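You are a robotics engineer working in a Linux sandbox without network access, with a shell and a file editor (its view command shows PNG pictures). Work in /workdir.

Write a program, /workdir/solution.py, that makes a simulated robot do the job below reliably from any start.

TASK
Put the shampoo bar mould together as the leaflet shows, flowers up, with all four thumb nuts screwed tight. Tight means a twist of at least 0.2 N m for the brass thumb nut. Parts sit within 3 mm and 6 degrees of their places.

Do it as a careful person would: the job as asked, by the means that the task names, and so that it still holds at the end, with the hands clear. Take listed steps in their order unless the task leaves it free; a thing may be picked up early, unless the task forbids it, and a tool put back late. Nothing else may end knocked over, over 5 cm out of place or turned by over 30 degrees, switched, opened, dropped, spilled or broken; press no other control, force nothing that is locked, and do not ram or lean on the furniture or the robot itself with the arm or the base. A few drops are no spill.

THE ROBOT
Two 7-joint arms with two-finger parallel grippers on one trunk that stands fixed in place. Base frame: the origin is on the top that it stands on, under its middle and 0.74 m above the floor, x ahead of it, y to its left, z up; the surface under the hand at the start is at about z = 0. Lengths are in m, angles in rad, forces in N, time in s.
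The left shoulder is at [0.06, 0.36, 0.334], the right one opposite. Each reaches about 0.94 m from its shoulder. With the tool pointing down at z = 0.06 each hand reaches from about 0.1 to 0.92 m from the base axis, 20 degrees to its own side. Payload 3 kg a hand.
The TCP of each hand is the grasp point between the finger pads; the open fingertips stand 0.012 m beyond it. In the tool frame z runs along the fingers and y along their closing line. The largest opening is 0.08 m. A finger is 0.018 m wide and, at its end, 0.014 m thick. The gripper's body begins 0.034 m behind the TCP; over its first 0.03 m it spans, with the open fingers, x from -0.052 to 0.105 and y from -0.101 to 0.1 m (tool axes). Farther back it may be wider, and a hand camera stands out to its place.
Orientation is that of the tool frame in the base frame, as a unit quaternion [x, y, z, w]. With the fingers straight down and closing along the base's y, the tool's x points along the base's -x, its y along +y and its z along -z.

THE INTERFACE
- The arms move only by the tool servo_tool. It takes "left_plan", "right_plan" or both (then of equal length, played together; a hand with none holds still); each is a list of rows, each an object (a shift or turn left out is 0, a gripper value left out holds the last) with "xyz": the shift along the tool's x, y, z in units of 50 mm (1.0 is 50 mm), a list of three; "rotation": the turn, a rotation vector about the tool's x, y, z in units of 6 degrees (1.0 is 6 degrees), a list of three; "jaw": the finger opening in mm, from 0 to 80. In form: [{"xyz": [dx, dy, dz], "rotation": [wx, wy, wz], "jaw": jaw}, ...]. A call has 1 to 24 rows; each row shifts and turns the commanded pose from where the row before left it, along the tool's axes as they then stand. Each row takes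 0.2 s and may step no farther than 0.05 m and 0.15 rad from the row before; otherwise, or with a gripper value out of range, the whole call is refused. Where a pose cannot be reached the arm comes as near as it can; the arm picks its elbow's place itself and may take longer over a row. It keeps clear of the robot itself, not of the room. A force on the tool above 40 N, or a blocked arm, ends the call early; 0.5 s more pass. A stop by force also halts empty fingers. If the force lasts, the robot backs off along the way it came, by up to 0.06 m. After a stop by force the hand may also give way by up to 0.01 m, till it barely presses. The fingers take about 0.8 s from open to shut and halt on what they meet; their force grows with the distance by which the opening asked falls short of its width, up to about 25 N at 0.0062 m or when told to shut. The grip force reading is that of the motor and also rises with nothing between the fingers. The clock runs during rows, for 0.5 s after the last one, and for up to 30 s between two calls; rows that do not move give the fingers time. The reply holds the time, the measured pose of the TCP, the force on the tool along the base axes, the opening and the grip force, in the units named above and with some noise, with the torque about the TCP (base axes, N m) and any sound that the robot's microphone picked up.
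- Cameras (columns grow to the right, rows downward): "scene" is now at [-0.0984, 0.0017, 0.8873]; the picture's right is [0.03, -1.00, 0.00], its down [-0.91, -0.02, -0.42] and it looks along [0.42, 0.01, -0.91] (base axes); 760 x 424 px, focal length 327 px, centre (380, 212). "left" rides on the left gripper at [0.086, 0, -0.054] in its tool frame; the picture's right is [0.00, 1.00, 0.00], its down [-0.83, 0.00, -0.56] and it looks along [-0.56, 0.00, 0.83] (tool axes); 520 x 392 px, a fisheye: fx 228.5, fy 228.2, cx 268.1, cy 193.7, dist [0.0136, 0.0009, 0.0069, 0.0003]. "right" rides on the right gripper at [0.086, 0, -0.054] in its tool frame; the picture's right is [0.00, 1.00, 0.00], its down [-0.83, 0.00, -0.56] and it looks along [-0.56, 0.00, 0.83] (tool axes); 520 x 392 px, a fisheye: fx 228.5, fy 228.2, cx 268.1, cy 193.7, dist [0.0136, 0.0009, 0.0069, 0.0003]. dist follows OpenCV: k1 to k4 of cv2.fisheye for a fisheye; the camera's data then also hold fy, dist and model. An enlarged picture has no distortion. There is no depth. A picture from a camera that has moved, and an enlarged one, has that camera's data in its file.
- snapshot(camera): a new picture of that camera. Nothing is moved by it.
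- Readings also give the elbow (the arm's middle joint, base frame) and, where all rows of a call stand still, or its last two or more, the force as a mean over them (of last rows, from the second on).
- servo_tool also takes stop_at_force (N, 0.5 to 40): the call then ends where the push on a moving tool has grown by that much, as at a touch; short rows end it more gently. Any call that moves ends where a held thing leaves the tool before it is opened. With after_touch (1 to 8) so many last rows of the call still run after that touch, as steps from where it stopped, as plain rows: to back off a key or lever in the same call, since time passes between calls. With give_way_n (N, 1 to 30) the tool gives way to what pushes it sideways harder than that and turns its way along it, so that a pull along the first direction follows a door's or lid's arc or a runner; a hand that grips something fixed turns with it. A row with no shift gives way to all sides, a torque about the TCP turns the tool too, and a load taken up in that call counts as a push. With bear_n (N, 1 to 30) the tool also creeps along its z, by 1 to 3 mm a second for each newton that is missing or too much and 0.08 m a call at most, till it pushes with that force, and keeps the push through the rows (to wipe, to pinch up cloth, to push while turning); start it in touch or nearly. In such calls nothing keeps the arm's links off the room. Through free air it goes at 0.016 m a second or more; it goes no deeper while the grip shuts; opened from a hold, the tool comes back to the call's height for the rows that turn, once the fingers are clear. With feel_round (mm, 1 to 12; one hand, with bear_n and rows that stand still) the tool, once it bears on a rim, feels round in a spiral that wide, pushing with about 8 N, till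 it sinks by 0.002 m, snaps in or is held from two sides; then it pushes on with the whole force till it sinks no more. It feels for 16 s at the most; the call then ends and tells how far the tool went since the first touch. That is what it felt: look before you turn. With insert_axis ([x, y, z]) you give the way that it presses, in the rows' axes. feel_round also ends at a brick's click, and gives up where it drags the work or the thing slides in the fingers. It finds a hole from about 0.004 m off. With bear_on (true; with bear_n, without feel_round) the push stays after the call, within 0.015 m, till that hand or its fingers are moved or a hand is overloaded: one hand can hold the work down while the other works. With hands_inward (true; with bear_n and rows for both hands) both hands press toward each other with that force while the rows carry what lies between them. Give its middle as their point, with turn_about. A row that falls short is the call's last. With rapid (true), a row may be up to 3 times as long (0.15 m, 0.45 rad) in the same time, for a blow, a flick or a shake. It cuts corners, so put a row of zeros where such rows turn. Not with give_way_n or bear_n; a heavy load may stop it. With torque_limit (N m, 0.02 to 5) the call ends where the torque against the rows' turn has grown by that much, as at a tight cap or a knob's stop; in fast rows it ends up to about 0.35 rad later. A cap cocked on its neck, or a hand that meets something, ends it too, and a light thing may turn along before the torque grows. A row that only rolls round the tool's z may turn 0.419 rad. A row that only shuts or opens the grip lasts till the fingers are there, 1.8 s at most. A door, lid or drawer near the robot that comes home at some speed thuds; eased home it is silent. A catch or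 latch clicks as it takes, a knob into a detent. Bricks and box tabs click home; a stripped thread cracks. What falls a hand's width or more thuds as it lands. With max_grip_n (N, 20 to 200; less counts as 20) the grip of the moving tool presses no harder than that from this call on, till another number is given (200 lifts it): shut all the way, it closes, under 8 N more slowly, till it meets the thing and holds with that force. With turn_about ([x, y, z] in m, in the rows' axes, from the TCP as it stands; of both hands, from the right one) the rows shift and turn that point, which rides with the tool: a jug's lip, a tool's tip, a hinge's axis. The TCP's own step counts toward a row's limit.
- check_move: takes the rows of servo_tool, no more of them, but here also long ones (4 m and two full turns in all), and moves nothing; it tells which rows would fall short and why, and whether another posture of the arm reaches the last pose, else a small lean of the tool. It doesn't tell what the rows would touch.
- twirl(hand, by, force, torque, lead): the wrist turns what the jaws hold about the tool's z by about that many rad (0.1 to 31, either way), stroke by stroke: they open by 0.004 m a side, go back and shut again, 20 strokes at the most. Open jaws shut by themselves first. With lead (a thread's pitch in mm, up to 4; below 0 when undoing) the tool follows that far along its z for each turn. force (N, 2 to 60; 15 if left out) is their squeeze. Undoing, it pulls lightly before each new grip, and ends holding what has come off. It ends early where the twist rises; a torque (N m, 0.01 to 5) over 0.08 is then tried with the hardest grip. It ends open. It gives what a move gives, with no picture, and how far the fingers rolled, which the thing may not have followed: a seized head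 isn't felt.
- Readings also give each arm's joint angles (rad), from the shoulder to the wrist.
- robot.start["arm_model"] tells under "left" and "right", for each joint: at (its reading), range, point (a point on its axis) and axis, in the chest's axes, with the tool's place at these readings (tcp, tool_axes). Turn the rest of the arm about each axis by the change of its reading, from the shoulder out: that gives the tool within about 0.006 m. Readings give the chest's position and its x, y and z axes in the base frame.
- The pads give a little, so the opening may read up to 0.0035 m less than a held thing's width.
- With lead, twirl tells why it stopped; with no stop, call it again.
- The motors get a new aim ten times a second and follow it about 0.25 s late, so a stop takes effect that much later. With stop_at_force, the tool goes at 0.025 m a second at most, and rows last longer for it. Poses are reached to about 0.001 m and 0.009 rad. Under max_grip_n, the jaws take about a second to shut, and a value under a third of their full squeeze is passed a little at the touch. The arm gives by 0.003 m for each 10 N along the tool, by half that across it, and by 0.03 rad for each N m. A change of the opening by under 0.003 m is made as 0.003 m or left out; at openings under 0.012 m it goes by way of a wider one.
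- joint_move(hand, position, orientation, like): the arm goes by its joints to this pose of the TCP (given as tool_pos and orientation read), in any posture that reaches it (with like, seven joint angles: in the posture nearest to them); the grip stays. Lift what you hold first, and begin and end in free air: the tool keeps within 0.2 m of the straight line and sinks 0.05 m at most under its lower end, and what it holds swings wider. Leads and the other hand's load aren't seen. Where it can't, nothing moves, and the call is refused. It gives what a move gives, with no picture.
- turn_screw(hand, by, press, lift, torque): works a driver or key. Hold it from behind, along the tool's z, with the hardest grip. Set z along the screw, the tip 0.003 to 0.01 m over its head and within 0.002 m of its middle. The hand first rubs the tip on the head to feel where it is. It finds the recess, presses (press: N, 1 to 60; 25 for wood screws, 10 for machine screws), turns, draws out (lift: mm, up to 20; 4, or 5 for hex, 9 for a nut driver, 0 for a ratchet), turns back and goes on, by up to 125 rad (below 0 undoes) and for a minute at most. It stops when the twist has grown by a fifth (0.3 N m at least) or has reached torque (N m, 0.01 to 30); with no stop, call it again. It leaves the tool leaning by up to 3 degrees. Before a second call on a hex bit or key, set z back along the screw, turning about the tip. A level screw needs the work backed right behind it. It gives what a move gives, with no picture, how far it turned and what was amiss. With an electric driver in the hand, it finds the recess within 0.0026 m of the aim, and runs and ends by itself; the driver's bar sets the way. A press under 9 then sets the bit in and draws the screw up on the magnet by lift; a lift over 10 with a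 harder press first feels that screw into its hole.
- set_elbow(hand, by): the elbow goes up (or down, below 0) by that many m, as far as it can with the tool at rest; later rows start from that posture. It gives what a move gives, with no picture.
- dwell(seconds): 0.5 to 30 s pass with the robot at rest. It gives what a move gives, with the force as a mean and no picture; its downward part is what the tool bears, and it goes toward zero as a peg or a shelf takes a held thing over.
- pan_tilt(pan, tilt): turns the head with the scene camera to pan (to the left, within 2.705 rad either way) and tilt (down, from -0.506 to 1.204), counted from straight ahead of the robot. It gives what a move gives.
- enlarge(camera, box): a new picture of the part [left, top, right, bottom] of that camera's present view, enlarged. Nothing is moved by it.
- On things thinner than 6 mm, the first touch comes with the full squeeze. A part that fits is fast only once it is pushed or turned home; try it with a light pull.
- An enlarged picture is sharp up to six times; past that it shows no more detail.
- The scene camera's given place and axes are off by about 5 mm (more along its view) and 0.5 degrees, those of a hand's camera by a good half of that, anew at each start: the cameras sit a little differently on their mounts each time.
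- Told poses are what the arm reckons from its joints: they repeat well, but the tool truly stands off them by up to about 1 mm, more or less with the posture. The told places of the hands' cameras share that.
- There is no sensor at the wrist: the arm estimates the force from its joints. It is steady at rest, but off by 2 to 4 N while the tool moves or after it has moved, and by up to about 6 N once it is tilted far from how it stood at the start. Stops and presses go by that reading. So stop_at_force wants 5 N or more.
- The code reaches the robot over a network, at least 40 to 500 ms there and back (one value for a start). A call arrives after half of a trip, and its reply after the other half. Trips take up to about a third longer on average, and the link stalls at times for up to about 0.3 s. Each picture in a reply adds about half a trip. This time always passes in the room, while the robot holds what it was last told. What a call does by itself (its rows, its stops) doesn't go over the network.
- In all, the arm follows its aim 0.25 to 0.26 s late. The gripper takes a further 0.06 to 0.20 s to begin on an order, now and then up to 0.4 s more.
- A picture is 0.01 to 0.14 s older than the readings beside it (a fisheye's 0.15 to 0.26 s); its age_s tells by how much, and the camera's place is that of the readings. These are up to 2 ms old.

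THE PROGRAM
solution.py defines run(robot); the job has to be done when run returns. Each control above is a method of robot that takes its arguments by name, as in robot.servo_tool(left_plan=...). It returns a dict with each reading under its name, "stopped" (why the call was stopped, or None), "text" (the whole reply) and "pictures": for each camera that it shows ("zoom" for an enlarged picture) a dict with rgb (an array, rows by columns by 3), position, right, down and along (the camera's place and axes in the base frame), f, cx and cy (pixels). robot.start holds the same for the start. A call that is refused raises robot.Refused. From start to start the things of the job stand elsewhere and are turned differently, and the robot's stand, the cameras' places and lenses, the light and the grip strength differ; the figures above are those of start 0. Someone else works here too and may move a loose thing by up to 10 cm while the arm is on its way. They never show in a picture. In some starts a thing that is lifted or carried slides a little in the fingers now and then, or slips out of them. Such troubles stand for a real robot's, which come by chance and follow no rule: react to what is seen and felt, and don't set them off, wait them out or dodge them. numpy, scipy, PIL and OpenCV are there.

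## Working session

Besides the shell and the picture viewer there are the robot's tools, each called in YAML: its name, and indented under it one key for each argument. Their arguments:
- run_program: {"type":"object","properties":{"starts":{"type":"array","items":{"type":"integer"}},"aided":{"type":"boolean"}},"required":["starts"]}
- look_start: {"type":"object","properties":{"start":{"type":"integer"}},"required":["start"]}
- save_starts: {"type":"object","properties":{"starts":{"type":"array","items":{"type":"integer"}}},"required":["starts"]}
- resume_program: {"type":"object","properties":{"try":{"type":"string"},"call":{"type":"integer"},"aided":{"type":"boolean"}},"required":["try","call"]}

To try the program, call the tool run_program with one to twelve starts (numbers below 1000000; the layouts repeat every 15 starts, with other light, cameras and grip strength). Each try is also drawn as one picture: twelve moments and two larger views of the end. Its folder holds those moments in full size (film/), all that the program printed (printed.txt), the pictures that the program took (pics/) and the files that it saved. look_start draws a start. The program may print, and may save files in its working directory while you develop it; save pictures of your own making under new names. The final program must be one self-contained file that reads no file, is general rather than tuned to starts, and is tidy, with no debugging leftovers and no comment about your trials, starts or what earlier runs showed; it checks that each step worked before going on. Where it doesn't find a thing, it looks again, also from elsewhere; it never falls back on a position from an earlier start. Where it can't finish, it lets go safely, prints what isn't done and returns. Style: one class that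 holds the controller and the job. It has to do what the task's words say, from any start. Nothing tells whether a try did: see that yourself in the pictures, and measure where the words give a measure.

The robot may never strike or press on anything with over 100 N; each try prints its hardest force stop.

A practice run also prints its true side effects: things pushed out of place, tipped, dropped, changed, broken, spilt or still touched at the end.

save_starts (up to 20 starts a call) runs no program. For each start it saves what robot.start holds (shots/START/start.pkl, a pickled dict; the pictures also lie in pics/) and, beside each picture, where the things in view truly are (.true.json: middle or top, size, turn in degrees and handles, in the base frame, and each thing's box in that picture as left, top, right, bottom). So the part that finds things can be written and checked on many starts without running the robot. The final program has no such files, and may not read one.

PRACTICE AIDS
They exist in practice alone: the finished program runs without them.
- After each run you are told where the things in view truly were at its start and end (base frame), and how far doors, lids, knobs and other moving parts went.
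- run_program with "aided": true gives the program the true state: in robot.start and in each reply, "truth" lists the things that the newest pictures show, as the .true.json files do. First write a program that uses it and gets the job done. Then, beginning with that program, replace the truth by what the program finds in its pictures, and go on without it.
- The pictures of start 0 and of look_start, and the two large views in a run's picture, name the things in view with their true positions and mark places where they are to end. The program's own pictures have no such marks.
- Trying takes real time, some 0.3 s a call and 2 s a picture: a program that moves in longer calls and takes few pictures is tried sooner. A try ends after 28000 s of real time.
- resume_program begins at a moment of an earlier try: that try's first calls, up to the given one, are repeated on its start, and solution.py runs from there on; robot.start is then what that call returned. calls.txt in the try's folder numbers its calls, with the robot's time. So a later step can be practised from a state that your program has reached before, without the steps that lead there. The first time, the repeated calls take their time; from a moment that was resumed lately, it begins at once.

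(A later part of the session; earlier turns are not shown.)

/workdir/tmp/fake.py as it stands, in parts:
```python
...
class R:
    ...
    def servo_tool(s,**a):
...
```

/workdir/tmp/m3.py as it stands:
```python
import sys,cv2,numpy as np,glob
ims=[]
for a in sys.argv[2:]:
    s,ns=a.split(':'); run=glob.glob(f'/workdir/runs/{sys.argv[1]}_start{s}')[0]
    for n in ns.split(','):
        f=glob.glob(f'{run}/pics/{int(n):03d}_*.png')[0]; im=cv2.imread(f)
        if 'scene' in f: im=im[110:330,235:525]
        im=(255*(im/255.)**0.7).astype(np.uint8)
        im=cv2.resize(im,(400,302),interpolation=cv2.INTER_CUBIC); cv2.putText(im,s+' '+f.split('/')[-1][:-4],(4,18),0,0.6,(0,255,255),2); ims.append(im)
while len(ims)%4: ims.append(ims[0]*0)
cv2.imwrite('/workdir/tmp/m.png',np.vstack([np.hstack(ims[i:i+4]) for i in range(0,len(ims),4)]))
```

```bash
cd /workdir && export PYTHONPATH=$PYTHONPATH:.:tmp OMP_NUM_THREADS=1 && python tmp/m3.py 035 202:576,583,586,591,596,600,601,606,608,613,618,623,628,634,642,662
```

```text
(no output)
```

View /workdir/tmp/m.png

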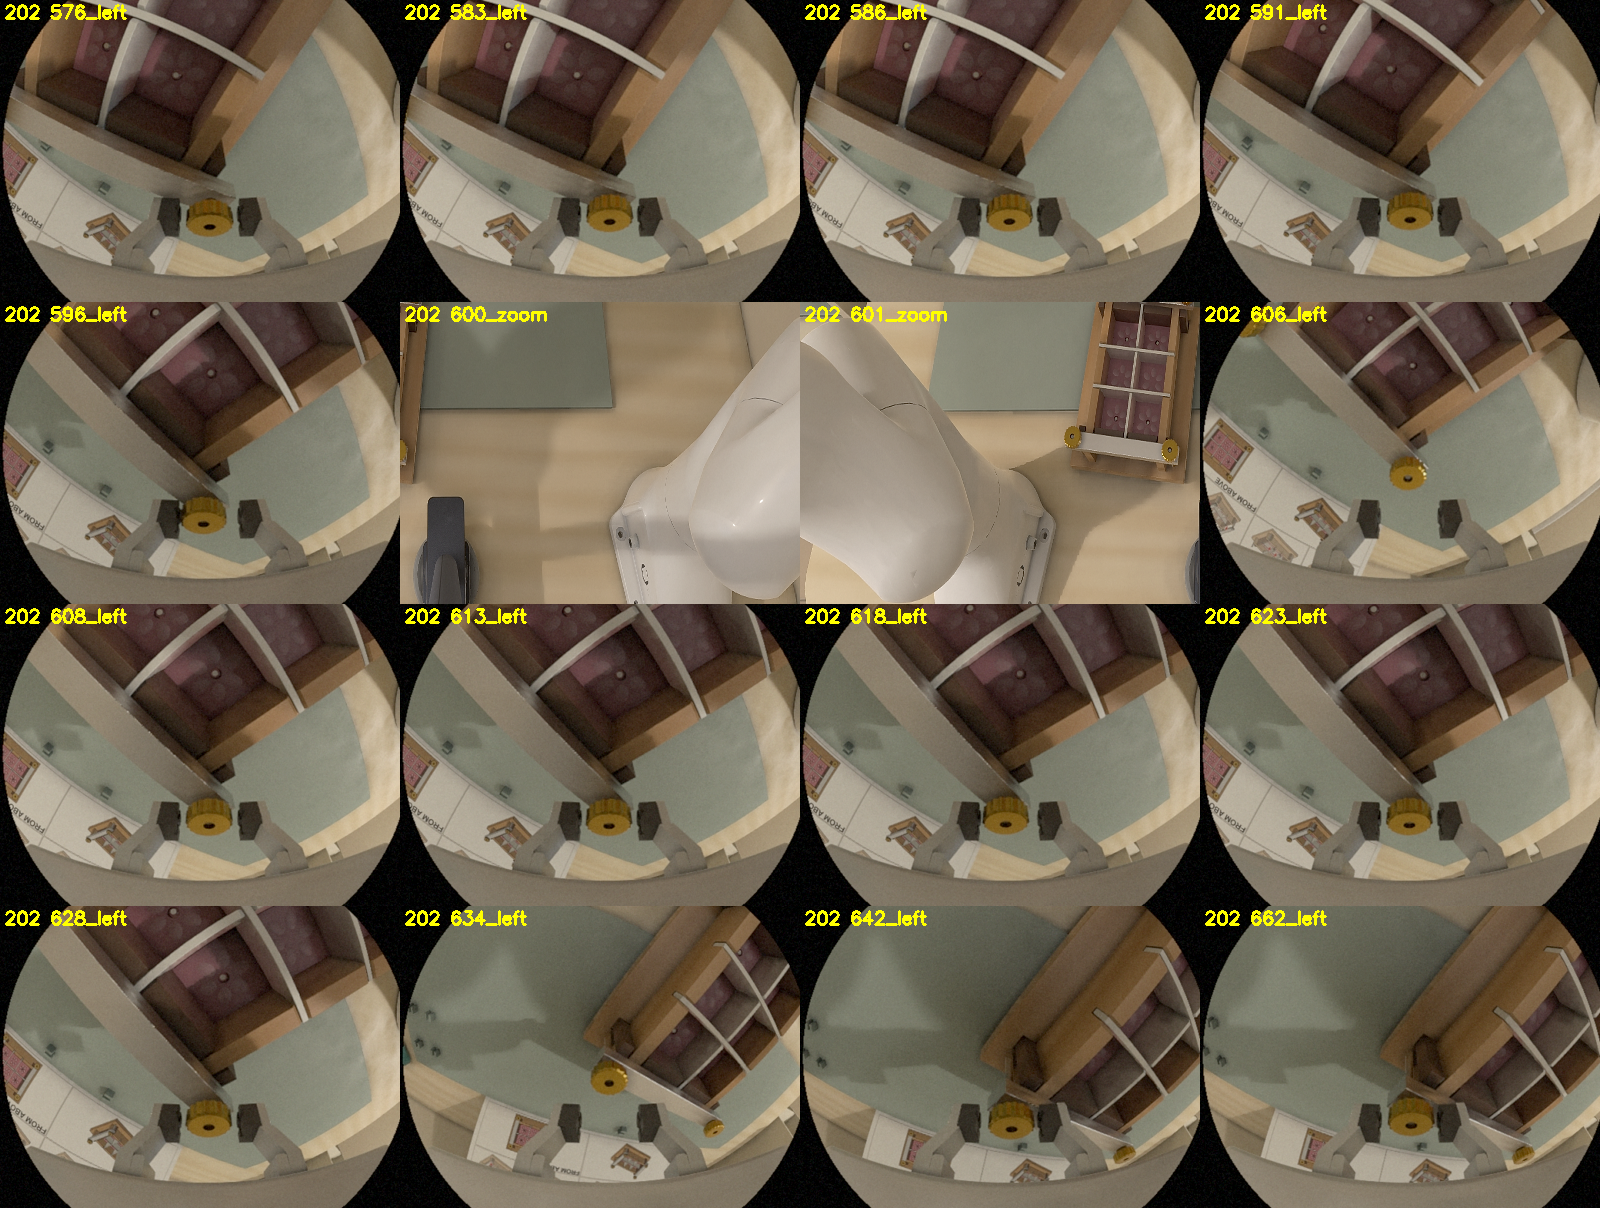

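```bash
cd /workdir && cp solution.py tmp/solution_035.py && cat > solution.py <<'EOF'
import numpy as np
from scipy.spatial.transform import Rotation
def run(robot):
    h = "left"
    def yaw(r):
        m = Rotation.from_quat(r[h + "_orientation"]).as_matrix()
        return np.degrees(np.arctan2(m[1, 0], m[0, 0]))
    def tell(tag, r):
        print(tag, "yaw %.1f" % yaw(r), "w %.1f" % (r[h + "_grip_width"] * 1000), "gf", r[h + "_grip_force"], "F", np.round(r[h + "_contact_force"], 1).tolist(), "T", np.round(r[h + "_wrist_torque"], 2).tolist(), (r["stopped"] or "")[:30])
        return r
    def see():
        r = robot.snapshot(camera="left")
        c = np.array(last[0][h + "_tool_pos"])
        n = min((x for x in r["truth"] if "nut" in x["name"]), key=lambda x: np.linalg.norm(x["centre"] - c), default=None)
        print("     base", [(x["centre"], x["yaw"], x["tilt"]) for x in r["truth"] if "base" in x["name"]], "nut", n and (n["centre"], n["yaw"]))
    last = [None]
    def servo(tag, rows, **k):
        last[0] = tell(tag, robot.servo_tool(left_plan=rows, **k)); return last[0]
    def roll(n, a): return [{"rotation": [0, 0, a / np.radians(6)]}] * n
    still = [{"xyz": [0, 0, 0]}] * 3
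    y0 = yaw(servo("rest", still)); see()
    for stroke in range(3):
        servo("grip", [{"jaw": 0}])
        servo("limit", roll(18, 0.2075), torque_limit=0.24)
        for k in range(4):
            servo(" more", roll(2, 0.2075)); see()
        r = servo("open", [{"jaw": 34}] + still)
        back = np.radians((y0 - yaw(r)) % 360)
        n = int(back / 0.415) + 1
        servo("back", roll(n, -back / n) + still); see()
EOF
```

```text
(no output)
```

resume_program:
  try: "035_start202"
  call: 540
  aided: true

```text
start 202: the program ran to its end; ended at 916 s after 41 calls; force stops 0; side effects: none; picture: runs/036_start202/film.png
truly, at the start (base frame, m): mould base middle [0.274, 0.1, 0.053], turned 18.0 degrees; flower plate middle [0.428, -0.07, 0.013], turned 0.0 degrees; short wall middle [0.368, 0.372, 0.034], turned 0.0 degrees; long wall middle [0.368, 0.28, 0.031], turned 0.0 degrees; short divider middle [0.428, -0.205, 0.026], turned 0.0 degrees; clamp bar middle [0.458, 0.509, 0.014], turned -8.0 degrees; flower plate middle [0.428, -0.148, 0.013], turned 0.0 degrees; short wall middle [0.368, 0.418, 0.034], turned 0.0 degrees; long wall middle [0.368, 0.326, 0.031], turned 0.0 degrees; short divider middle [0.428, -0.252, 0.026], turned 0.0 degrees; clamp bar middle [0.316, -0.132, 0.014], turned 93.0 degrees; long divider middle [0.493, 0.11, 0.031], turned -90.0 degrees; brass thumb nut middle [0.246, -0.06, 0.015], turned -90.0 degrees; brass thumb nut middle [0.13, -0.102, 0.007], turned -17.0 degrees; brass thumb nut middle [0.311, -0.299, 0.009], turned -103.0 degrees; brass thumb nut middle [0.239, -0.324, 0.007], turned 79.0 degrees
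truly, at the end (base frame, m): mould base middle [0.239, 0.135, 0.052], turned -3.0 degrees; flower plate middle [0.238, 0.108, 0.032], turned -3.0 degrees; short wall middle [0.154, 0.139, 0.046], turned 87.0 degrees; long wall middle [0.242, 0.193, 0.05], turned -3.0 degrees; short divider middle [0.212, 0.137, 0.054], turned 87.0 degrees; clamp bar middle [0.338, 0.13, 0.081], turned -93.0 degrees; flower plate middle [0.24, 0.162, 0.032], turned 177.0 degrees; short wall middle [0.324, 0.13, 0.048], turned -93.0 degrees; long wall middle [0.236, 0.077, 0.05], turned 177.0 degrees; short divider middle [0.266, 0.134, 0.054], turned 87.0 degrees; clamp bar middle [0.139, 0.141, 0.077], turned 86.0 degrees; long divider middle [0.239, 0.135, 0.05], turned -3.0 degrees; brass thumb nut middle [0.143, 0.216, 0.09], turned -107.0 degrees; brass thumb nut middle [0.134, 0.064, 0.09], turned 152.0 degrees; brass thumb nut middle [0.342, 0.205, 0.094], turned 67.0 degrees; brass thumb nut middle [0.334, 0.053, 0.094], turned 125.0 degrees
.08] 
     base [([0.243, 0.126, 0.052], 1.0, 1)] nut ([0.341, 0.204, 0.093], 76.0)
 more yaw 129.7 w 25.0 gf 41.1 F [0.6, 3.0, -1.1] T [0.06, -0.25, 0.34] 
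     base [([0.239, 0.134, 0.052], -3.0, 1)] nut ([0.343, 0.204, 0.094], 71.0)
open yaw 129.6 w 34.0 gf 0.1 F [-1.4, 1.0, -2.4] T [-0.11, -0.28, 0.05] 
back yaw -135.8 w 34.0 gf 0.0 F [-2.6, -0.4, -0.8] T [0.13, -0.38, 0.03] 
     base [([0.239, 0.134, 0.052], -3.0, 1)] nut ([0.343, 0.204, 0.094], 71.0)
grip yaw -136.0 w 24.8 gf 41.5 F [-2.7, -1.3, 1.9] T [0.15, -0.28, 0.04] 
limit yaw -146.6 w 24.1 gf 41.0 F [-3.1, -1.8, -0.4] T [0.06, -0.33, 0.3] stopped in row 3 (left hand): 
 more yaw -170.4 w 25.0 gf 41.0 F [0.5, -0.1, -1.3] T [0.0, -0.17, -0.03] 
     base [([0.239, 0.134, 0.052], -3.0, 1)] nut ([0.342, 0.205, 0.094], 71.0)
 more yaw 166.1 w 25.0 gf 41.1 F [0.3, -0.6, -0.7] T [0.2, -0.16, 0.28] 
     base [([0.239, 0.134, 0.052], -3.0, 1)] nut ([0.342, 0.205, 0.094], 70.0)
 more yaw 141.9 w 24.1 gf 40.9 F [-2.5, -2.4, -0.4] T [-0.14, -0.32, 0.06] 
     base [([0.239, 0.134, 0.052], -3.0, 1)] nut ([0.342, 0.205, 0.094], 70.0)
 more yaw 118.0 w 25.0 gf 40.9 F [-0.3, 1.4, -0.2] T [0.0, -0.24, 0.14] 
     base [([0.239, 0.134, 0.052], -3.0, 1)] nut ([0.342, 0.205, 0.094], 69.0)
open yaw 118.0 w 33.8 gf 0.0 F [-0.2, 0.8, -0.8] T [-0.05, -0.22, 0.11] 
back yaw -135.2 w 33.8 gf 0.1 F [-2.0, -2.3, -1.2] T [0.34, -0.23, 0.06] 
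     base [([0.239, 0.134, 0.052], -3.0, 1)] nut ([0.342, 0.205, 0.094], 69.0)
grip yaw -135.3 w 25.0 gf 41.2 F [-0.7, -1.5, -1.3] T [0.26, -0.37, 0.01] 
limit yaw -149.0 w 24.1 gf 39.9 F [-1.6, -0.5, 0.2] T [0.12, -0.24, 0.25] stopped in row 3 (left hand): 
 more yaw -173.0 w 25.0 gf 40.9 F [0.6, -0.5, -0.3] T [0.09, 0.02, 0.06] 
     base [([0.239, 0.134, 0.052], -3.0, 1)] nut ([0.342, 0.205, 0.094], 68.0)
 more yaw 163.6 w 25.0 gf 40.8 F [-1.3, -1.3, -0.6] T [0.03, -0.13, 0.26] 
     base [([0.239, 0.135, 0.052], -3.0, 1)] nut ([0.342, 0.205, 0.094], 68.0)
 more yaw 139.6 w 24.1 gf 40.9 F [-2.2, 1.3, -2.5] T [-0.17, -0.34, 0.18] 
     base [([0.239, 0.135, 0.052], -3.0, 1)] nut ([0.342, 0.205, 0.094], 67.0)
 more yaw 115.4 w 25.0 gf 40.8 F [-0.2, 0.6, -0.7] T [-0.05, -0.03, -0.01] 
     base [([0.239, 0.135, 0.052], -3.0, 1)] nut ([0.342, 0.205, 0.094], 67.0)
open yaw 115.3 w 33.8 gf 0.0 F [-0.3, 0.5, -0.9] T [0.02, -0.11, -0.1] 
back yaw -135.6 w 33.8 gf 0.2 F [0.4, -1.0, -0.3] T [0.09, -0.03, 0.06] 
     base [([0.239, 0.135, 0.052], -3.0, 1)] nut ([0.342, 0.205, 0.094], 67.0)
```

```bash
cd /workdir && cp tmp/solution_035.py solution.py; head -20 runs/036_start202/printed.txt
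```

```text
rest yaw -135.5 w 34.4 gf 0.2 F [-2.1, 1.2, 0.8] T [-0.08, -0.32, 0.0] 
     base [([0.255, 0.114, 0.052], 9.0, 1)] nut ([0.341, 0.204, 0.093], 85.0)
grip yaw -135.3 w 24.4 gf 41.6 F [-1.4, 1.7, 0.3] T [-0.22, -0.33, 0.08] 
limit yaw -135.3 w 24.4 gf 41.7 F [-3.0, 1.7, -1.5] T [-0.25, -0.48, -0.02] stopped in row 2 (left hand): 
 more yaw -159.4 w 24.6 gf 40.4 F [0.0, 0.1, -1.7] T [0.08, -0.22, 0.09] 
     base [([0.254, 0.114, 0.052], 9.0, 1)] nut ([0.341, 0.204, 0.093], 85.0)
 more yaw 177.1 w 24.6 gf 41.2 F [-3.1, -6.8, 2.6] T [0.16, -0.37, 0.19] 
     base [([0.243, 0.126, 0.052], 1.0, 1)] nut ([0.341, 0.204, 0.093], 76.0)
 more yaw 152.8 w 24.4 gf 41.3 F [-1.9, -5.2, -0.9] T [0.16, -0.29, -0.08] 
     base [([0.243, 0.126, 0.052], 1.0, 1)] nut ([0.341, 0.204, 0.093], 76.0)
 more yaw 129.7 w 25.0 gf 41.1 F [0.6, 3.0, -1.1] T [0.06, -0.25, 0.34] 
     base [([0.239, 0.134, 0.052], -3.0, 1)] nut ([0.343, 0.204, 0.094], 71.0)
open yaw 129.6 w 34.0 gf 0.1 F [-1.4, 1.0, -2.4] T [-0.11, -0.28, 0.05] 
back yaw -135.8 w 34.0 gf 0.0 F [-2.6, -0.4, -0.8] T [0.13, -0.38, 0.03] 
     base [([0.239, 0.134, 0.052], -3.0, 1)] nut ([0.343, 0.204, 0.094], 71.0)
grip yaw -136.0 w 24.8 gf 41.5 F [-2.7, -1.3, 1.9] T [0.15, -0.28, 0.04] 
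limit yaw -146.6 w 24.1 gf 41.0 F [-3.1, -1.8, -0.4] T [0.06, -0.33, 0.3] stopped in row 3 (left hand): 
 more yaw -170.4 w 25.0 gf 41.0 F [0.5, -0.1, -1.3] T [0.0, -0.17, -0.03] 
     base [([0.239, 0.134, 0.052], -3.0, 1)] nut ([0.342, 0.205, 0.094], 71.0)
 more yaw 166.1 w 25.0 gf 41.1 F [0.3, -0.6, -0.7] T [0.2, -0.16, 0.28] 
```

```bash
cd /workdir; ls -la --time-style=full-iso runs/036_start202 tmp/solution_035.py tmp/m.png solution.py | cut -c24-; ls -la --time-style=full-iso runs/035_start202 | cut -c24-; uptime; nproc; sed -n 1227,1300p solution.py
```

```text
t   99389 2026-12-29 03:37:34.965310629 +0000 solution.py
t 3079978 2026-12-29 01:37:53.274176622 +0000 tmp/m.png
t   99389 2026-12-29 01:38:27.055079647 +0000 tmp/solution_035.py



ent    4096 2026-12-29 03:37:18.410438502 +0000 .
ent    4096 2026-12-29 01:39:20.078179795 +0000 ..
ent   12832 1970-01-01 00:00:00.000000000 +0000 calls.txt
ent    4096 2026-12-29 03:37:18.398438502 +0000 film
ent 1247917 1970-01-01 00:00:00.000000000 +0000 film.png
ent    4096 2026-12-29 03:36:00.835491309 +0000 pics
ent    3205 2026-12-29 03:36:00.842435667 +0000 printed.txt
ent    1559 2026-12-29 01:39:20.084615216 +0000 solution.py

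ent    4096 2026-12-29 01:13:45.306123700 +0000 .
ent    4096 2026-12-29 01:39:20.078179795 +0000 ..
ent   13558 1970-01-01 00:00:00.000000000 +0000 calls.txt
ent    4096 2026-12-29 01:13:45.254123698 +0000 film
ent 1248572 1970-01-01 00:00:00.000000000 +0000 film.png
ent   12288 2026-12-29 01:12:24.444863056 +0000 pics
ent       0 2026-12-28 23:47:14.029933963 +0000 printed.txt
ent   99389 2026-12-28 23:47:13.511381971 +0000 solution.py
 03:37:44 up 1 day,  4:55,  0 users,  load average: 0.00, 0.00, 0.00
2
    # ------------------------------------------------------------ looking

    def enlarge(self, camera, lens, boxes):
        pixels = project(lens, corners(boxes).reshape(-1, 3))
        low = np.clip(pixels.min(0), 0, lens.size - 40)
        high = np.clip(pixels.max(0), low + 40, lens.size)
        box = [int(value) for value in (*low, *high)]
        return make_view(self.call("enlarge", camera=camera, box=box)["pictures"]["zoom"])

    def look(self, hand, at=None):
        """A view from a hand's camera, enlarged round some boxes if they are given."""
        arm = self.arms[hand]
        if at is None:
            view = make_view(self.call("snapshot", camera=hand)["pictures"][hand])
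        else:
            view = self.enlarge(hand, changed(arm.lens, pose=self.tool(hand) @ arm.camera), at)
        view.tool = self.tool(hand)
        view.tool[:3, :3] = view.pose[:3, :3] @ arm.camera[:3, :3].T
        view.pose = view.tool @ arm.camera @ arm.mount
        view.screens = placed(joined([fingers(self.opening(hand)), PALM[:2]]), view.tool, MM)
        return view

    def head_sight(self):
        """The whole bench as the head sees it, with the arms out of the way."""
        for hand in sorted(HANDS, key=lambda hand: hand != self.working):
            self.park(hand)
        lens = make_lens(self.call("snapshot", camera="scene")["pictures"]["scene"])
        views = [self.enlarge("scene", lens, blocks([(*x, *y, 0, 0)]))
                 for x in ((-20, 330), (290, 640)) for y in ((-560, 70), (30, 660))]
        return make_sight([changed(view, pose=inverse(self.head_error) @ view.pose) for view in views])

    def hand_sight(self, hand, lookout):
        """A stretch of the bench as a hand sees it. Lookouts are mirrored for the right hand."""
        side = self.arms[hand].side
        self.travel(hand, frame(lookout.at * np.array([1, side, 1]), side * lookout.yaw * DEG) @ DOWNWARD)
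        self.servo(hand, [jaw_row(WIDE_OPEN)])
        return make_sight([self.look(hand, blocks([(*x, *side * np.array(y), 0, 0)]))
                           for x in lookout.xs for y in lookout.ys])

    def find_base(self, sight):
        """Look for the base where it was last seen, then anywhere, turned as little as may be."""
        def near(pose):
            return fit(sight.views, self.mould(), on_mat(pose), spread(5, 0.4, 0.2, 2))

        known = self.base is not None
        found = known and near(self.base)
        if not found or sureness(found) < 0.6:
            before = heading(self.base) if known else 0
            fits = [near(frame(pose[:3, 3], before + wrap(heading(pose) - before, np.pi)))
                    for pose in likely_places(sight, "base", FLOORS[0], 4, joined([]))]
            found = max(fits, key=sureness, default=None)
        if not found or sureness(found) < 0.5:
            raise RuntimeError("the base isn't seen")
        self.base = found.pose

    def admit(self, part):
        """Count a part among the loose ones if one is missing and nothing else is in its place."""
        overlap = min(SHAPES[part.kind].size[1] / 2 - 4 * MM, 5 * MM)
        wanted = (self.missing(part.kind) > 0 and gap(boxes_of(part), self.things()) > -overlap
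                  and not any(ghost.kind == part.kind and apart(ghost.pose, part.pose, 0.02) < 6 * MM
                              for ghost in self.mistaken))
        if wanted:
            self.loose.append(part)
        return wanted

    def look_alikes(self, kind, floor):
        """The known things that a search for a kind of part at this height could take for one."""
        alike = [boxes_of(part) for part in self.loose if PAINT[part.kind] == PAINT[kind]]
        alike += [placed(SHAPES[seat.kind].boxes, self.base @ seat.pose) for seat in SEATS[:self.fitted]
                  if PAINT[seat.kind] == PAINT[kind]]
        if floor == FLOORS[0] and PAINT[kind] != "brass":
            alike.append(self.mould_boxes())
        if PAINT[kind] == "pale":
            alike += [self.room.leaflet] + [placed(parked_boxes(arm, 0), np.eye(4), 0.015)
```

```bash
cd /workdir && sed -n 1180,1226p solution.py; sed -n 1345,1600p solution.py
```

```text
    # ------------------------------------------------------------ what is where

    def mould(self):
        """The base and what is fitted to it, as (shape, pose on the base)."""
        return [(SHAPES["base"], np.eye(4))] + [(SHAPES[seat.kind], seat.pose)
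                                                for seat in SEATS[:self.fitted]]

    def mould_boxes(self):
        if self.base is None:
            return joined([])
        return joined(placed(form.boxes, self.base @ at) for form, at in self.mould())

    def loose_boxes(self, without=None):
        return joined(boxes_of(part) for part in self.loose if part is not without)

    def things(self, without=None):
        return joined([self.mould_boxes(), self.loose_boxes(without)])

    def supports(self, kind, without=None):
        """What a part may lie on. For an upright one, a holder counts once its divider has left it."""
        return joined([self.room.bench, self.things(without), self.holders if fallen(kind) else self.vacated])

    def carries(self, hand):
        return self.held is not None and self.held.hand == hand

    def held_boxes(self, hand, tool):
        return placed(boxes_of(self.held), tool) if self.carries(hand) else joined([])

    def obstacles(self, hand, without=None):
        """What stands in this hand's way once the other arm is parked; the bench is left out."""
        return joined([self.body[hand], self.holders, self.things(without)]
                      + ([self.room.fixtures] if self.room else []))

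    def parts_for(self, seat):
        return [part for part in self.loose if proper(part.kind) == seat.kind]

    def missing(self, kind):
        """How many parts of a kind are still needed and not known of."""
        known = self.loose + ([self.held] if self.held else [])
        return (sum(seat.kind == proper(kind) for seat in SEATS[self.fitted:])
                - sum(proper(part.kind) == proper(kind) for part in known))

    def proud(self, seat, pose):
        """How high a part at this pose stands over its seat, at its higher end."""
        ends = np.outer([-0.5, 0.5], SHAPES[seat.kind].size * [1, 0, 0])
        return apply(inverse(self.base @ seat.pose) @ pose, ends)[:, 2].max()

            if part.sure > (FAINT if "nut" in part.kind else LIKELY):
                self.admit(part)

    def look_down(self, hand, kind, pose, turn):
        """An enlarged view of a thing from travelling height, with the hand turned by some degrees."""
        arm = self.arms[hand]
        offset = (pose[:3, 3] - arm.points[1]) * [1, 1, 0]
        place = arm.points[1] * [1, 1, 0] + unit(offset) * max(np.linalg.norm(offset), 0.34)
        yaw = np.arctan2(offset[1], offset[0]) + arm.side * turn * DEG
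        self.travel(hand, frame(place + TRAVEL_HEIGHT * UP, yaw) @ DOWNWARD)
        return self.look(hand, placed(SHAPES[kind].boxes, pose, 0.025))

    def calibrate(self, hand):
        """Learn how the hand's camera sits on its mount from views of the base at several turns."""
        arm = self.arms[hand]
        arm.mount = np.eye(4)
        views = [self.look_down(hand, "base", self.base, turn) for turn in (-130, -40, 50)]
        rough = fit(views, self.mould(), self.base, spread(10, 0.5, 0.2, 2))
        found = fit_mount(views, self.mould(), on_mat(rough.pose))
        if found.agreement < 0.7 or found.support < 0.5:
            raise RuntimeError("the base isn't seen as it should be")
        arm.mount, self.base = found.mount, found.pose

    def measure_base(self, hand, view, doubt):
        """Correct the base's pose. It may have been turned, and may tip over the mat's edge."""
        def near(start, *doubts):
            return fit([view], self.mould(), start, spread(*doubts),
                       [self.loose_boxes(), self.held_boxes(hand, view.tool)], rough=doubts[0] > 1)

        found = near(on_mat(self.base), doubt, 0.5, 0.1, doubt / 4)
        if found.support < 0.65:
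            wider = [near(self.base, 2, 0.5, 0.5, 1), near(self.base, 8, 0.5, 0.5, 6)]
            found = first_good([found] + wider, 0.04)
        if found.support < 0.5:
            raise RuntimeError("the base isn't where it was")
        self.base = found.pose

    def measure_loose(self, view, part, across, steady=False):
        """Correct the pose of a part that lies about. Tells whether it was seen there."""
        form, screens = SHAPES[part.kind], [self.things(part), self.holders]
        starts = [part.pose] + resting_poses(form, part.pose, self.supports(part.kind, part))
        found = fit_resting([view], form, distinct(form, starts), across, screens, steady)
        seen = sureness(found) > (0.3 if "nut" in part.kind else 0.37)
        if seen:
            part.pose = found.pose
        return seen

    def lies_otherwise(self, view, part):
        """Tells whether a close view shows that a part lies another way up, and if so notes that."""
        def rated(kind, starts):
            found = fit_resting([view], SHAPES[kind], starts, 4, [self.things(part), self.holders])
            return changed(found, kind=kind, likeness=likeness(view, kind, found))

        if not doubles(part.kind) or tilt_of(part.pose) > TIPPED:
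            return False
        rival = max((rated(kind, turned(kind, part.pose)) for kind in doubles(part.kind)),
                    key=lambda found: found.likeness)
        if sureness(rival) < 0.45 or rival.likeness < rated(part.kind, [part.pose]).likeness + 0.03:
            return False
        part.kind, part.pose = rival.kind, rival.pose
        return True

    def inspect(self, part):
        """Look at a loose part from nearby, as it may lie a little otherwise than it seemed from afar."""
        hand = "left" if part.pose[1, 3] > 0 else "right"
        view = self.look_down(hand, part.kind, part.pose, -130)
        seen = self.measure_loose(view, part, 6)
        if not self.lies_otherwise(view, part):
            self.check_there(part, seen)

    def measure_held(self, view):
        """Find how the part sits in the fingers: as gripped, unless it slid. Tells if it was seen."""
        held, width = self.held, SHAPES[self.held.kind].size[1]
        form = changed(SHAPES[held.kind], middle=apply(inverse(held.gripped), FINGERTIP / 2 * UP))
        along = 1 * MM if width < 6 * MM else 2.5 * MM
        fits = [fit([view], [(form, np.eye(4))], view.tool @ held.gripped,
                    np.array([along, 0.4 * MM, give * MM, 0.4 * DEG, give * DEG, 0.4 * DEG]),
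                    [self.mould_boxes()], view.tool[:3, :3])
                for give in (0.5 if width < 15 * MM else 1.5, 4, 8)]
        found = first_good(fits, 0.08)
        if found.support < 0.4:
            return False
        held.pose = inverse(view.tool) @ found.pose
        if found is not fits[0]:
            held.gripped = held.pose
        return True

    def measure_seated(self, hand, seat, doubt):
        """The pose of the part in a seat, which its guides hold in place but for its height."""
        view = self.look(hand)
        self.measure_base(hand, view, doubt)
        others = joined(placed(form.boxes, self.base @ at) for form, at in self.mould()
                        if at is not seat.pose)
        start = self.base @ shifted(seat.pose, seat.proud / 2.5 * UP)
        found = fit([view], [(SHAPES[seat.kind], np.eye(4))], start, spread(0.4, 3, 1, 0.3), [others])
        if found.support < 0.4:
            raise RuntimeError(f"the {seat.kind} isn't seen in its place")
        return found.pose

    # ------------------------------------------------------------ planning

    def hand_room(self, tool, opening, obstacles):
        """The least distance between the hand and the obstacles; below 0 if it meets the bench."""
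        boxes = joined([placed(fingers(opening), tool), placed(PALM, tool, 1.5 * MM)])
        return gap(boxes, obstacles, 0.008) if gap(boxes, self.room.bench, 0.002) > 0.5 * MM else -1.0

    def was_refused(self, hand, tool):
        return any(hand == tried and np.abs(tool - pose)[:3, :3].max() < 0.15
                   and np.abs(tool - pose)[:2, 3].max() < 0.012 + 0.06 * np.abs(tool[:2, 2]).max()
                   for tried, pose in self.refused)

    def approach(self, hand, tool, way, kind, obstacles):
        """How the hand can come to a pose and leave it along a way, and at what cost, or None."""
        arm, width = self.arms[hand], SHAPES[kind].size[1]
        openings = [max(width + 2 * play * MM, 12 * MM) for play in (2.5, 4.5, 7)]
        near = joined([obstacles, arm.pedestal])
        if self.hand_room(tool, openings[0], near) < 0.7 * MM:
            return None
        hover = shifted(tool, HOVER * way)
        postures = [posture(arm, tool)]
        above = None if postures[0] is None else self.overhead(hand, hover)
        if above is None:
            return None
        postures += [posture(arm, hover), posture(arm, above)]
        if postures[1] is None:
            return None
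        room, opening = max((min(self.hand_room(tool, opening, near), (opening - width) / 2), opening)
                            for opening in openings)
        elbow_room = min(gap(joined([limbs(arm, angles), placed(PALM[-2:], pose)]), obstacles, 0.04)
                         for angles, pose in zip(postures, (tool, hover, above)))
        if min(elbow_room, self.hand_room(shifted(tool, 0.02 * way), opening, near),
               self.hand_room(hover, opening + 8 * MM, near),
               self.hand_room(above, opening, near)) < 0.7 * MM:
            return None
        _, _, swivel, bend, twist, _, _ = postures[0]
        strain = abs(swivel) + abs(twist) + 2 * max(bend - 2.85, 1.1 - bend, 0)
        return Record(tool=tool, way=way, opening=opening, hover=hover,
                      cost=0.6 * (7 - room / MM) + 0.12 * (40 - elbow_room / MM) + strain)

    def pick_up(self, hand, part, grip, obstacles):
        pinch = apply(part.pose, grip.pose[:3, 3])
        gripping = part.pose @ grip.pose
        tool = nudged(gripping, np.r_[0, 0, 0, grip.roll, 0, 0], gripping[:3, :3], pinch)
        return self.approach(hand, tool, UP if raised(part.pose) else -tool[:3, 2], part.kind, obstacles)

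    def set_down(self, hand, kind, goal, hold, obstacles, drop=0.0):
        """The approach that brings a part to the goal, given the tool's pose in the part."""
        around = joined([obstacles, self.room.bench])
        for height in np.arange(0, drop + 0.1 * MM, 0.5 * MM):
            tool = shifted(goal @ hold, height * UP)
            if gap(placed(fingers(SHAPES[kind].size[1] + 5 * MM), tool), around, 2 * MM) > MM:
                found = self.approach(hand, tool, UP, kind, obstacles)
                return found and changed(found, height=height, cost=found.cost + height / MM / 3)
        return None

    def picks(self, part, ways, obstacles):
        """The hands and grips that can take the part, the plainest grip first."""
        if part is self.held:
            yield Record(hand=part.hand, part=part, grip=Record(pose=inverse(part.pose), cost=0), cost=0)
            return
        for grip, hand in itertools.product(ways, HANDS):
            pick = self.pick_up(hand, part, grip, obstacles[hand])
            if pick and not self.was_refused(hand, pick.tool):
                yield Record(hand=hand, part=part, grip=grip, pick=pick,
                             cost=grip.cost + pick.cost + 1.5 * (hand != self.working))

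    def plan(self, picks, goals, obstacles, drop=0.0):
        """The best of the picks for taking their part to one of the goal poses, or None."""
        best = None
        for start in picks:
            if best and start.grip.cost >= min(best.cost, best.grip.cost + 4):
                break
            for goal in goals:
                put = (not best or start.cost < best.cost) and self.set_down(
                    start.hand, start.part.kind, goal, start.grip.pose, obstacles[start.hand], drop)
                if (put and not self.was_refused(start.hand, put.tool)
                        and (not best or start.cost + put.cost < best.cost)):
                    best = changed(start, put=put, goal=goal, cost=start.cost + put.cost)
        return best

    def plan_meeting(self, giver, kind, hold):
        """How the other hand can take a fallen part by its top from the hand that holds it, or None."""
        arm, upright, meetings = self.arms[giver], SHAPES[kind].upright, []
        own, far = (hand_boxes(SHAPES[name].size[1]) for name in (kind, proper(kind)))
        ways = [grip for grip in grips(proper(kind))
                if abs(grip.offset) < abs(hold[0, 3]) + 5 * MM and grip.plain
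                and gap(placed(own, hold), placed(far, upright @ grip.pose), 4 * MM) > 2.5 * MM]
        for turn in (0, 45, -45, 90, -90) if ways else ():
            give = frame(MEETING, roll=-arm.side * tilt_of(upright) / 2) @ frame(yaw=turn * DEG) @ DOWNWARD
            part, offered = give @ inverse(hold) @ upright, posture(arm, give, True)
            for grip in ways if offered is not None and arm.side * part[1, 2] < -0.65 else ():
                waiting, taking = (posture(self.arms[other(giver)], part @ grip.pose @ back, True)
                                   for back in (BACKED_OFF, np.eye(4)))
                if waiting is not None and taking is not None:
                    meetings.append(Record(offered=offered, waiting=waiting, grip=grip.pose,
                                           cost=grip.cost + abs(offered[6]) + abs(waiting[6])))
        return min(meetings, key=lambda meeting: meeting.cost, default=None)

    def plan_fitting(self, part, seat, obstacles):
        """A move straight to the seat, or for a fallen part to the other hand.

        There is none for a part that is tipped or on edge, or that is better gripped anew.
        """
        if part.kind in ON_EDGE or part is self.held and part.troubles > 1:
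            return None
        if part is not self.held and tilt_of(part.pose) > TIPPED:
            return None
        nut = seat.kind == "thumb nut"
        goals = [self.base @ seat.pose @ frame(yaw=turn * DEG)
                 for turn in range(0, 360, 90 if nut else 180)]
        ways = [grip for grip in grips(part.kind)
                if abs(grip.offset) < 45 * MM and (grip.plain or not (nut or fallen(part.kind)))]
        if fallen(part.kind):
            picks = sorted(self.picks(part, ways, obstacles), key=lambda pick: pick.cost)
            return next((changed(pick, cost=np.inf) for pick in picks
                         if self.plan_meeting(pick.hand, part.kind, pick.grip.pose)), None)
        return self.plan(self.picks(part, ways, obstacles), goals, obstacles, seat.drop)

    def free_spots(self, kind, obstacles):
        """Some forty poses on the mat where a part has room, the roomiest first."""
        mat, form = self.room.mat, SHAPES[kind]
        spots = []
        for x, y, turn in itertools.product(np.arange(-0.14, 0.15, 0.02), np.arange(-0.38, 0.39, 0.02),
                                            (0,) if "nut" in kind else (0, 45, 90, 135)):
            pose = frame([x, y, MAT * MM], turn * DEG)
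            if np.all(np.abs(corners(placed(form.boxes, pose))[..., :2]) < mat.half - 5 * MM):
                room = gap(placed(form.boxes, mat.pose @ pose), obstacles, 0.06)
                if room > 0.012:
                    spots.append((0.05 * abs(y) - room, mat.pose @ pose))
        return [pose for _, pose in sorted(spots, key=lambda spot: spot[0])[::len(spots) // 40 + 1]]

    def plan_staging(self, part, seat, obstacles):
        """A move to a free spot from where the part can go to the seat, if one is given, or None."""
        picks = sorted(itertools.islice(self.picks(part, grips(part.kind), obstacles), 320),
                       key=lambda pick: pick.cost)
        picks = picks[:8] + picks[8::4]
        lying, drop = (part.lay, 8 * MM) if part is self.held else (part.pose, 0)
        ways = [frame(yaw=turn * DEG) @ stand for stand in stands(part.kind, lying, seat is None)
                for turn in range(0, 360, 45 if "nut" in part.kind else 180)]
        for spot in self.free_spots(part.kind.removeprefix("upended "), obstacles["left"]) if picks else ():
            plan = self.plan(picks, [spot @ way for way in ways], obstacles, drop)
            if plan and (seat is None or self.plan_fitting(at_rest(part.kind, plan.goal), seat, obstacles)):
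                return plan
        return None

    def choose(self, seat):
        """The next move toward filling a seat and whether it ends in that seat, or None.

        Parts that lie on the mould or on other parts go first, from the top.
        """
        parts = sorted(self.parts_for(seat), key=lambda part: -part.pose[2, 3])
        groups = [[part] for part in parts if raised(part.pose)]
        groups.append([part for part in parts if not raised(part.pose)])
        for group in [[self.held]] if self.held else groups:
            scenes = [(part, {hand: self.obstacles(hand, part) for hand in HANDS}) for part in group]
            plans = list(filter(None, (self.plan_fitting(part, seat, around) for part, around in scenes)))
```

```bash
cd /workdir && export PYTHONPATH=$PYTHONPATH:.:tmp OMP_NUM_THREADS=1; cat tmp/rec.py; python tmp/rec.py 035; sed -n 832,996p solution.py
```

```text
import sys,glob,os
for run in sorted(glob.glob('/workdir/runs/'+sys.argv[1]+'*')):
    P=sorted(os.path.basename(f)[:-4] for f in glob.glob(run+'/pics/*.png'))
    sc=[i for i,p in enumerate(P) if 'scene' in p][3:]
    z=[p[:3] for i,p in enumerate(P) if 'zoom' in p and int(p[:3])>33 and not any(0<i-k<5 for k in [j for j,q in enumerate(P) if 'scene' in q])]
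    print(run[-12:],[' '.join(p[:3] for p in P[i-3:i+1]) for i in sc],'hand zooms',z)
035_start195 ['031 032 036 040', '044 048 050 061', '299 302 309 311'] hand zooms []
035_start196 [] hand zooms ['036', '037']
035_start197 ['314 316 324 326'] hand zooms []
035_start198 ['311 315 321 324'] hand zooms []
035_start199 ['258 265 267 270'] hand zooms []
035_start200 [] hand zooms []
035_start201 [] hand zooms ['036', '037', '043', '044', '051', '052', '053', '054', '061', '062', '063', '064']
035_start202 ['586 591 596 599'] hand zooms []
035_start203 ['032 036 038 042', '336 340 343 350', '575 579 581 588'] hand zooms []
035_start204 [] hand zooms []
035_start205 [] hand zooms []
035_start206 ['298 302 304 307'] hand zooms []
# ---------------------------------------------------------------- the arms

HANDS = ("left", "right")
DOWNWARD = np.diag([-1.0, 1.0, -1.0, 1.0])
FINGERTIP = 12 * MM
WIDE_OPEN = 80 * MM
REST = np.array([0.9, -0.2, -0.88, 1.5, 0, 1.85, 0])
JOINT_MARGIN = np.array([0.1, 0.1, 1.8, 0.02, 1.6, 0.1, 0.15])
HEAD_POST = blocks([(-27, 27, -27, 27, 0, 450), (-48, 48, -48, 48, 0, 20)])
PEDESTAL = blocks([(-150, 70, -92, 92, 0, 25), (-110, 55, -58, 58, 25, 145),
                   (-48, 48, -48, 48, 145, 300)])
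PALM = blocks([(-20, 20, -92, 92, -110, -34), (-19, 19, -102, 102, -115, -42),
               (-53, -30, -17, 17, -86, -47), (76, 113, -17, 17, -85, -47),
               (30, 90, -8, 8, -100, -68), (-25, 25, -92, 92, -155, -115),
               (-42, 42, -42, 42, -280, -95)])


def other(hand):
    return HANDS[1 - HANDS.index(hand)]


@functools.cache
def fingers(opening):
    """The two fingers in the tool frame."""
    inner = opening / 2 / MM
    return blocks([(-wide, wide, side * inner, side * (inner + thick), low, high)
                   for wide, thick, low, high in ((9, 14, -4, 12), (10, 19, -12, -4),
                                                  (10.5, 27, -34, -12)) for side in (-1, 1)])


def hand_boxes(opening):
    """The fingers, and the gripper's body with a margin round it."""
    return joined([fingers(opening), placed(PALM, np.eye(4), 4 * MM)])


def jaw_row(opening):
    return {"jaw": float(min(opening, WIDE_OPEN) / MM)}


def still_rows(count):
    return [{"xyz": [0, 0, 0]} for _ in range(count)]


def roll_rows(count, angle):
    return [{"rotation": [0, 0, angle / (6 * DEG)]} for _ in range(count)]


def pose_of(axes, position):
    pose = frame(position)
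    pose[:3, :3] = Rotation.from_matrix(np.array(axes).T).as_matrix()
    return pose


def camera_pose(picture):
    return pose_of([picture["right"], picture["down"], picture["along"]], picture["position"])


def make_arm(start, hand):
    """An arm's joints and its camera's told mount, from what the robot says at the start."""
    model, chest = start["arm_model"][hand], pose_of(start["chest axes"], start["chest position"])
    tool = chest @ pose_of(model["tool_axes"], model["tcp"])
    points, limits = apply(chest, model["point"]), np.array(model["range"]).T
    side, lens = np.sign(points[1, 1]), make_lens(start["pictures"][hand])
    told = shifted(tool, np.array(start[hand + "_tool_pos"]) - tool[:3, 3])
    return Record(side=side, zero=np.array(model["at"]), points=points, tool=tool,
                  axes=unit(np.array(model["axis"]) @ chest[:3, :3].T),
                  low=limits[0] + JOINT_MARGIN, high=limits[1] - JOINT_MARGIN,
                  pedestal=placed(PEDESTAL, frame(points[1] * [1, 1, 0])),
                  aim=told, lens=lens, camera=inverse(told) @ lens.pose, mount=np.eye(4))


def forward(arm, angles):
    """The tool's pose and each joint's point and axis at these joint angles."""
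    turns = Rotation.from_rotvec(arm.axes * (angles - arm.zero)[:, None]).as_matrix()
    turn, shift, points, axes = np.eye(3), np.zeros(3), [], []
    for point, axis, step in zip(arm.points, arm.axes, turns):
        points.append(turn @ point + shift)
        axes.append(turn @ axis)
        turn = turn @ step
        shift = points[-1] - turn @ point
    pose = np.eye(4)
    pose[:3, :3], pose[:3, 3] = turn, shift
    return pose @ arm.tool, np.array(points), np.array(axes)


def posture(arm, tool, sideways=False):
    """Joint angles that reach the pose with the elbow up, or None. Sideways, the forearm may twist far."""
    wrist = apply(tool, [0, 0, -0.2]) - arm.points[1]
    bearing = np.arctan2(wrist[1], wrist[0])
    middle = (arm.low[6] + arm.high[6]) / 2
    roll = middle + wrap(arm.side * (heading(tool @ DOWNWARD) - bearing) - middle)
    angles = np.array([-arm.side * bearing, 0.3, 0, 2.2, 0, 0.65, roll])
    for _ in range(16):
        pose, points, axes = forward(arm, angles)
        miss = np.r_[tool[:3, 3] - pose[:3, 3], 0.3 * turn_between(pose, tool)]
        if np.linalg.norm(miss) < 2e-4:
            within = np.maximum(arm.low - angles, angles - arm.high) < sideways * np.eye(7)[4]
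            return angles if angles[3] > 0.7 and within.all() else None
        rates = np.vstack([np.cross(axes, pose[:3, 3] - points).T, 0.3 * axes.T])
        step = rates.T @ np.linalg.solve(rates @ rates.T + 1e-4 * np.eye(6), miss)
        angles = angles + step * min(1, 0.5 / np.abs(step).max())
    return None


def limbs(arm, angles):
    """Boxes for the shoulder, the upper arm, the elbow, the forearm and the wrist."""
    _, points, axes = forward(arm, angles)
    boxes = []
    for first, last, hinge, reach, wide in ((1, 3, 1, 0, 0.115), (1, 3, 1, 1, 0.05),
                                            (3, 5, 3, 0, 0.11), (3, 5, 5, 1, 0.05),
                                            (5, 6, 5, 1, 0.045)):
        span = points[last] - points[first]
        thin = unit(np.cross(span, axes[hinge]))
        sides = np.column_stack([unit(span), np.cross(thin, unit(span)), thin])
        boxes.append(np.r_[points[first] + reach * span / 2,
                           reach * np.linalg.norm(span) / 2 + 0.045, wide, 0.045, sides.ravel()])
    return np.array(boxes)


def upper_bend(arm, angles):
    """A roomy box for the bend in the upper arm, which stands out backward as the hand comes near."""
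    _, points, axes = forward(arm, angles)
    return placed(blocks([(-72, 72) * 3]), frame(points[1] + 0.25 * axes[2] * np.sign(axes[2, 2])))


def keep_out(arm):
    """The round space at an arm's foot that the robot doesn't let the other hand into."""
    return joined(placed(blocks([(-104, 104, -28, 28, 0, 200)]), frame(arm.points[1] * [1, 1, 0], turn * DEG))
                  for turn in range(0, 180, 30))


def parked_boxes(arm, margin):
    """An arm at rest, with a margin round its limbs. Its shoulder is turned out of the way."""
    return joined([arm.pedestal, placed(limbs(arm, REST), np.eye(4), margin)])


@functools.cache
def grips(kind):
    """Ways to hold a part from above, the plainest first. A grip's pose is the tool's in the part.

    A narrow part turns into line with fingers that come rolled; a wide one stays slanted in them.
    """
    length, width, height = SHAPES[kind].size / MM
    levels = ([1.3, 2.5] if height < 6 else [2.5, 5.0, 7.5] if height < 30
              else [height - 18, height - 12, height - 8])
    rolls = ((0, -6, 6, -9, 9) if width < 6 else (0,) if width < 15
             else (0, -9, 9) if width < 30 else (0, -20, 20))
    if "nut" in kind:
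        offsets, turns = (0,), range(0, 360, 90 if kind in ON_EDGE else 15)
        pitches = [0] + [side * pitch for pitch in range(15, 70, 10) for side in (-1, 1)]
    else:
        spans = (0, 14, 27, 42, length / 2 - 24, length / 2 - 8, length / 2)
        offsets = sorted({side * span for span in spans for side in (-1, 1)})
        turns, pitches = (0, 180), (0, -12, 12, -24, 24)
    found = []
    for offset, level, turn, pitch, roll in itertools.product(offsets, levels, turns, pitches, rolls):
        tip = np.array([offset, 0, level + 9 * abs(np.sin(pitch * DEG))]) * MM
        slant = roll * DEG * (width >= 30)
        pose = (frame(tip, turn * DEG, pitch * DEG, slant) @ DOWNWARD
                @ frame([0, 0, width / 2 * MM * abs(np.sin(slant)) - FINGERTIP]))
        cost = abs(offset) / 20 + 1.5 * levels.index(level) + abs(pitch) / 6 + abs(roll) / 4
        found.append(Record(pose=pose, roll=roll * DEG - slant, offset=offset * MM,
                            plain=not (pitch or roll), cost=cost))
    return sorted(found, key=lambda grip: grip.cost)
```

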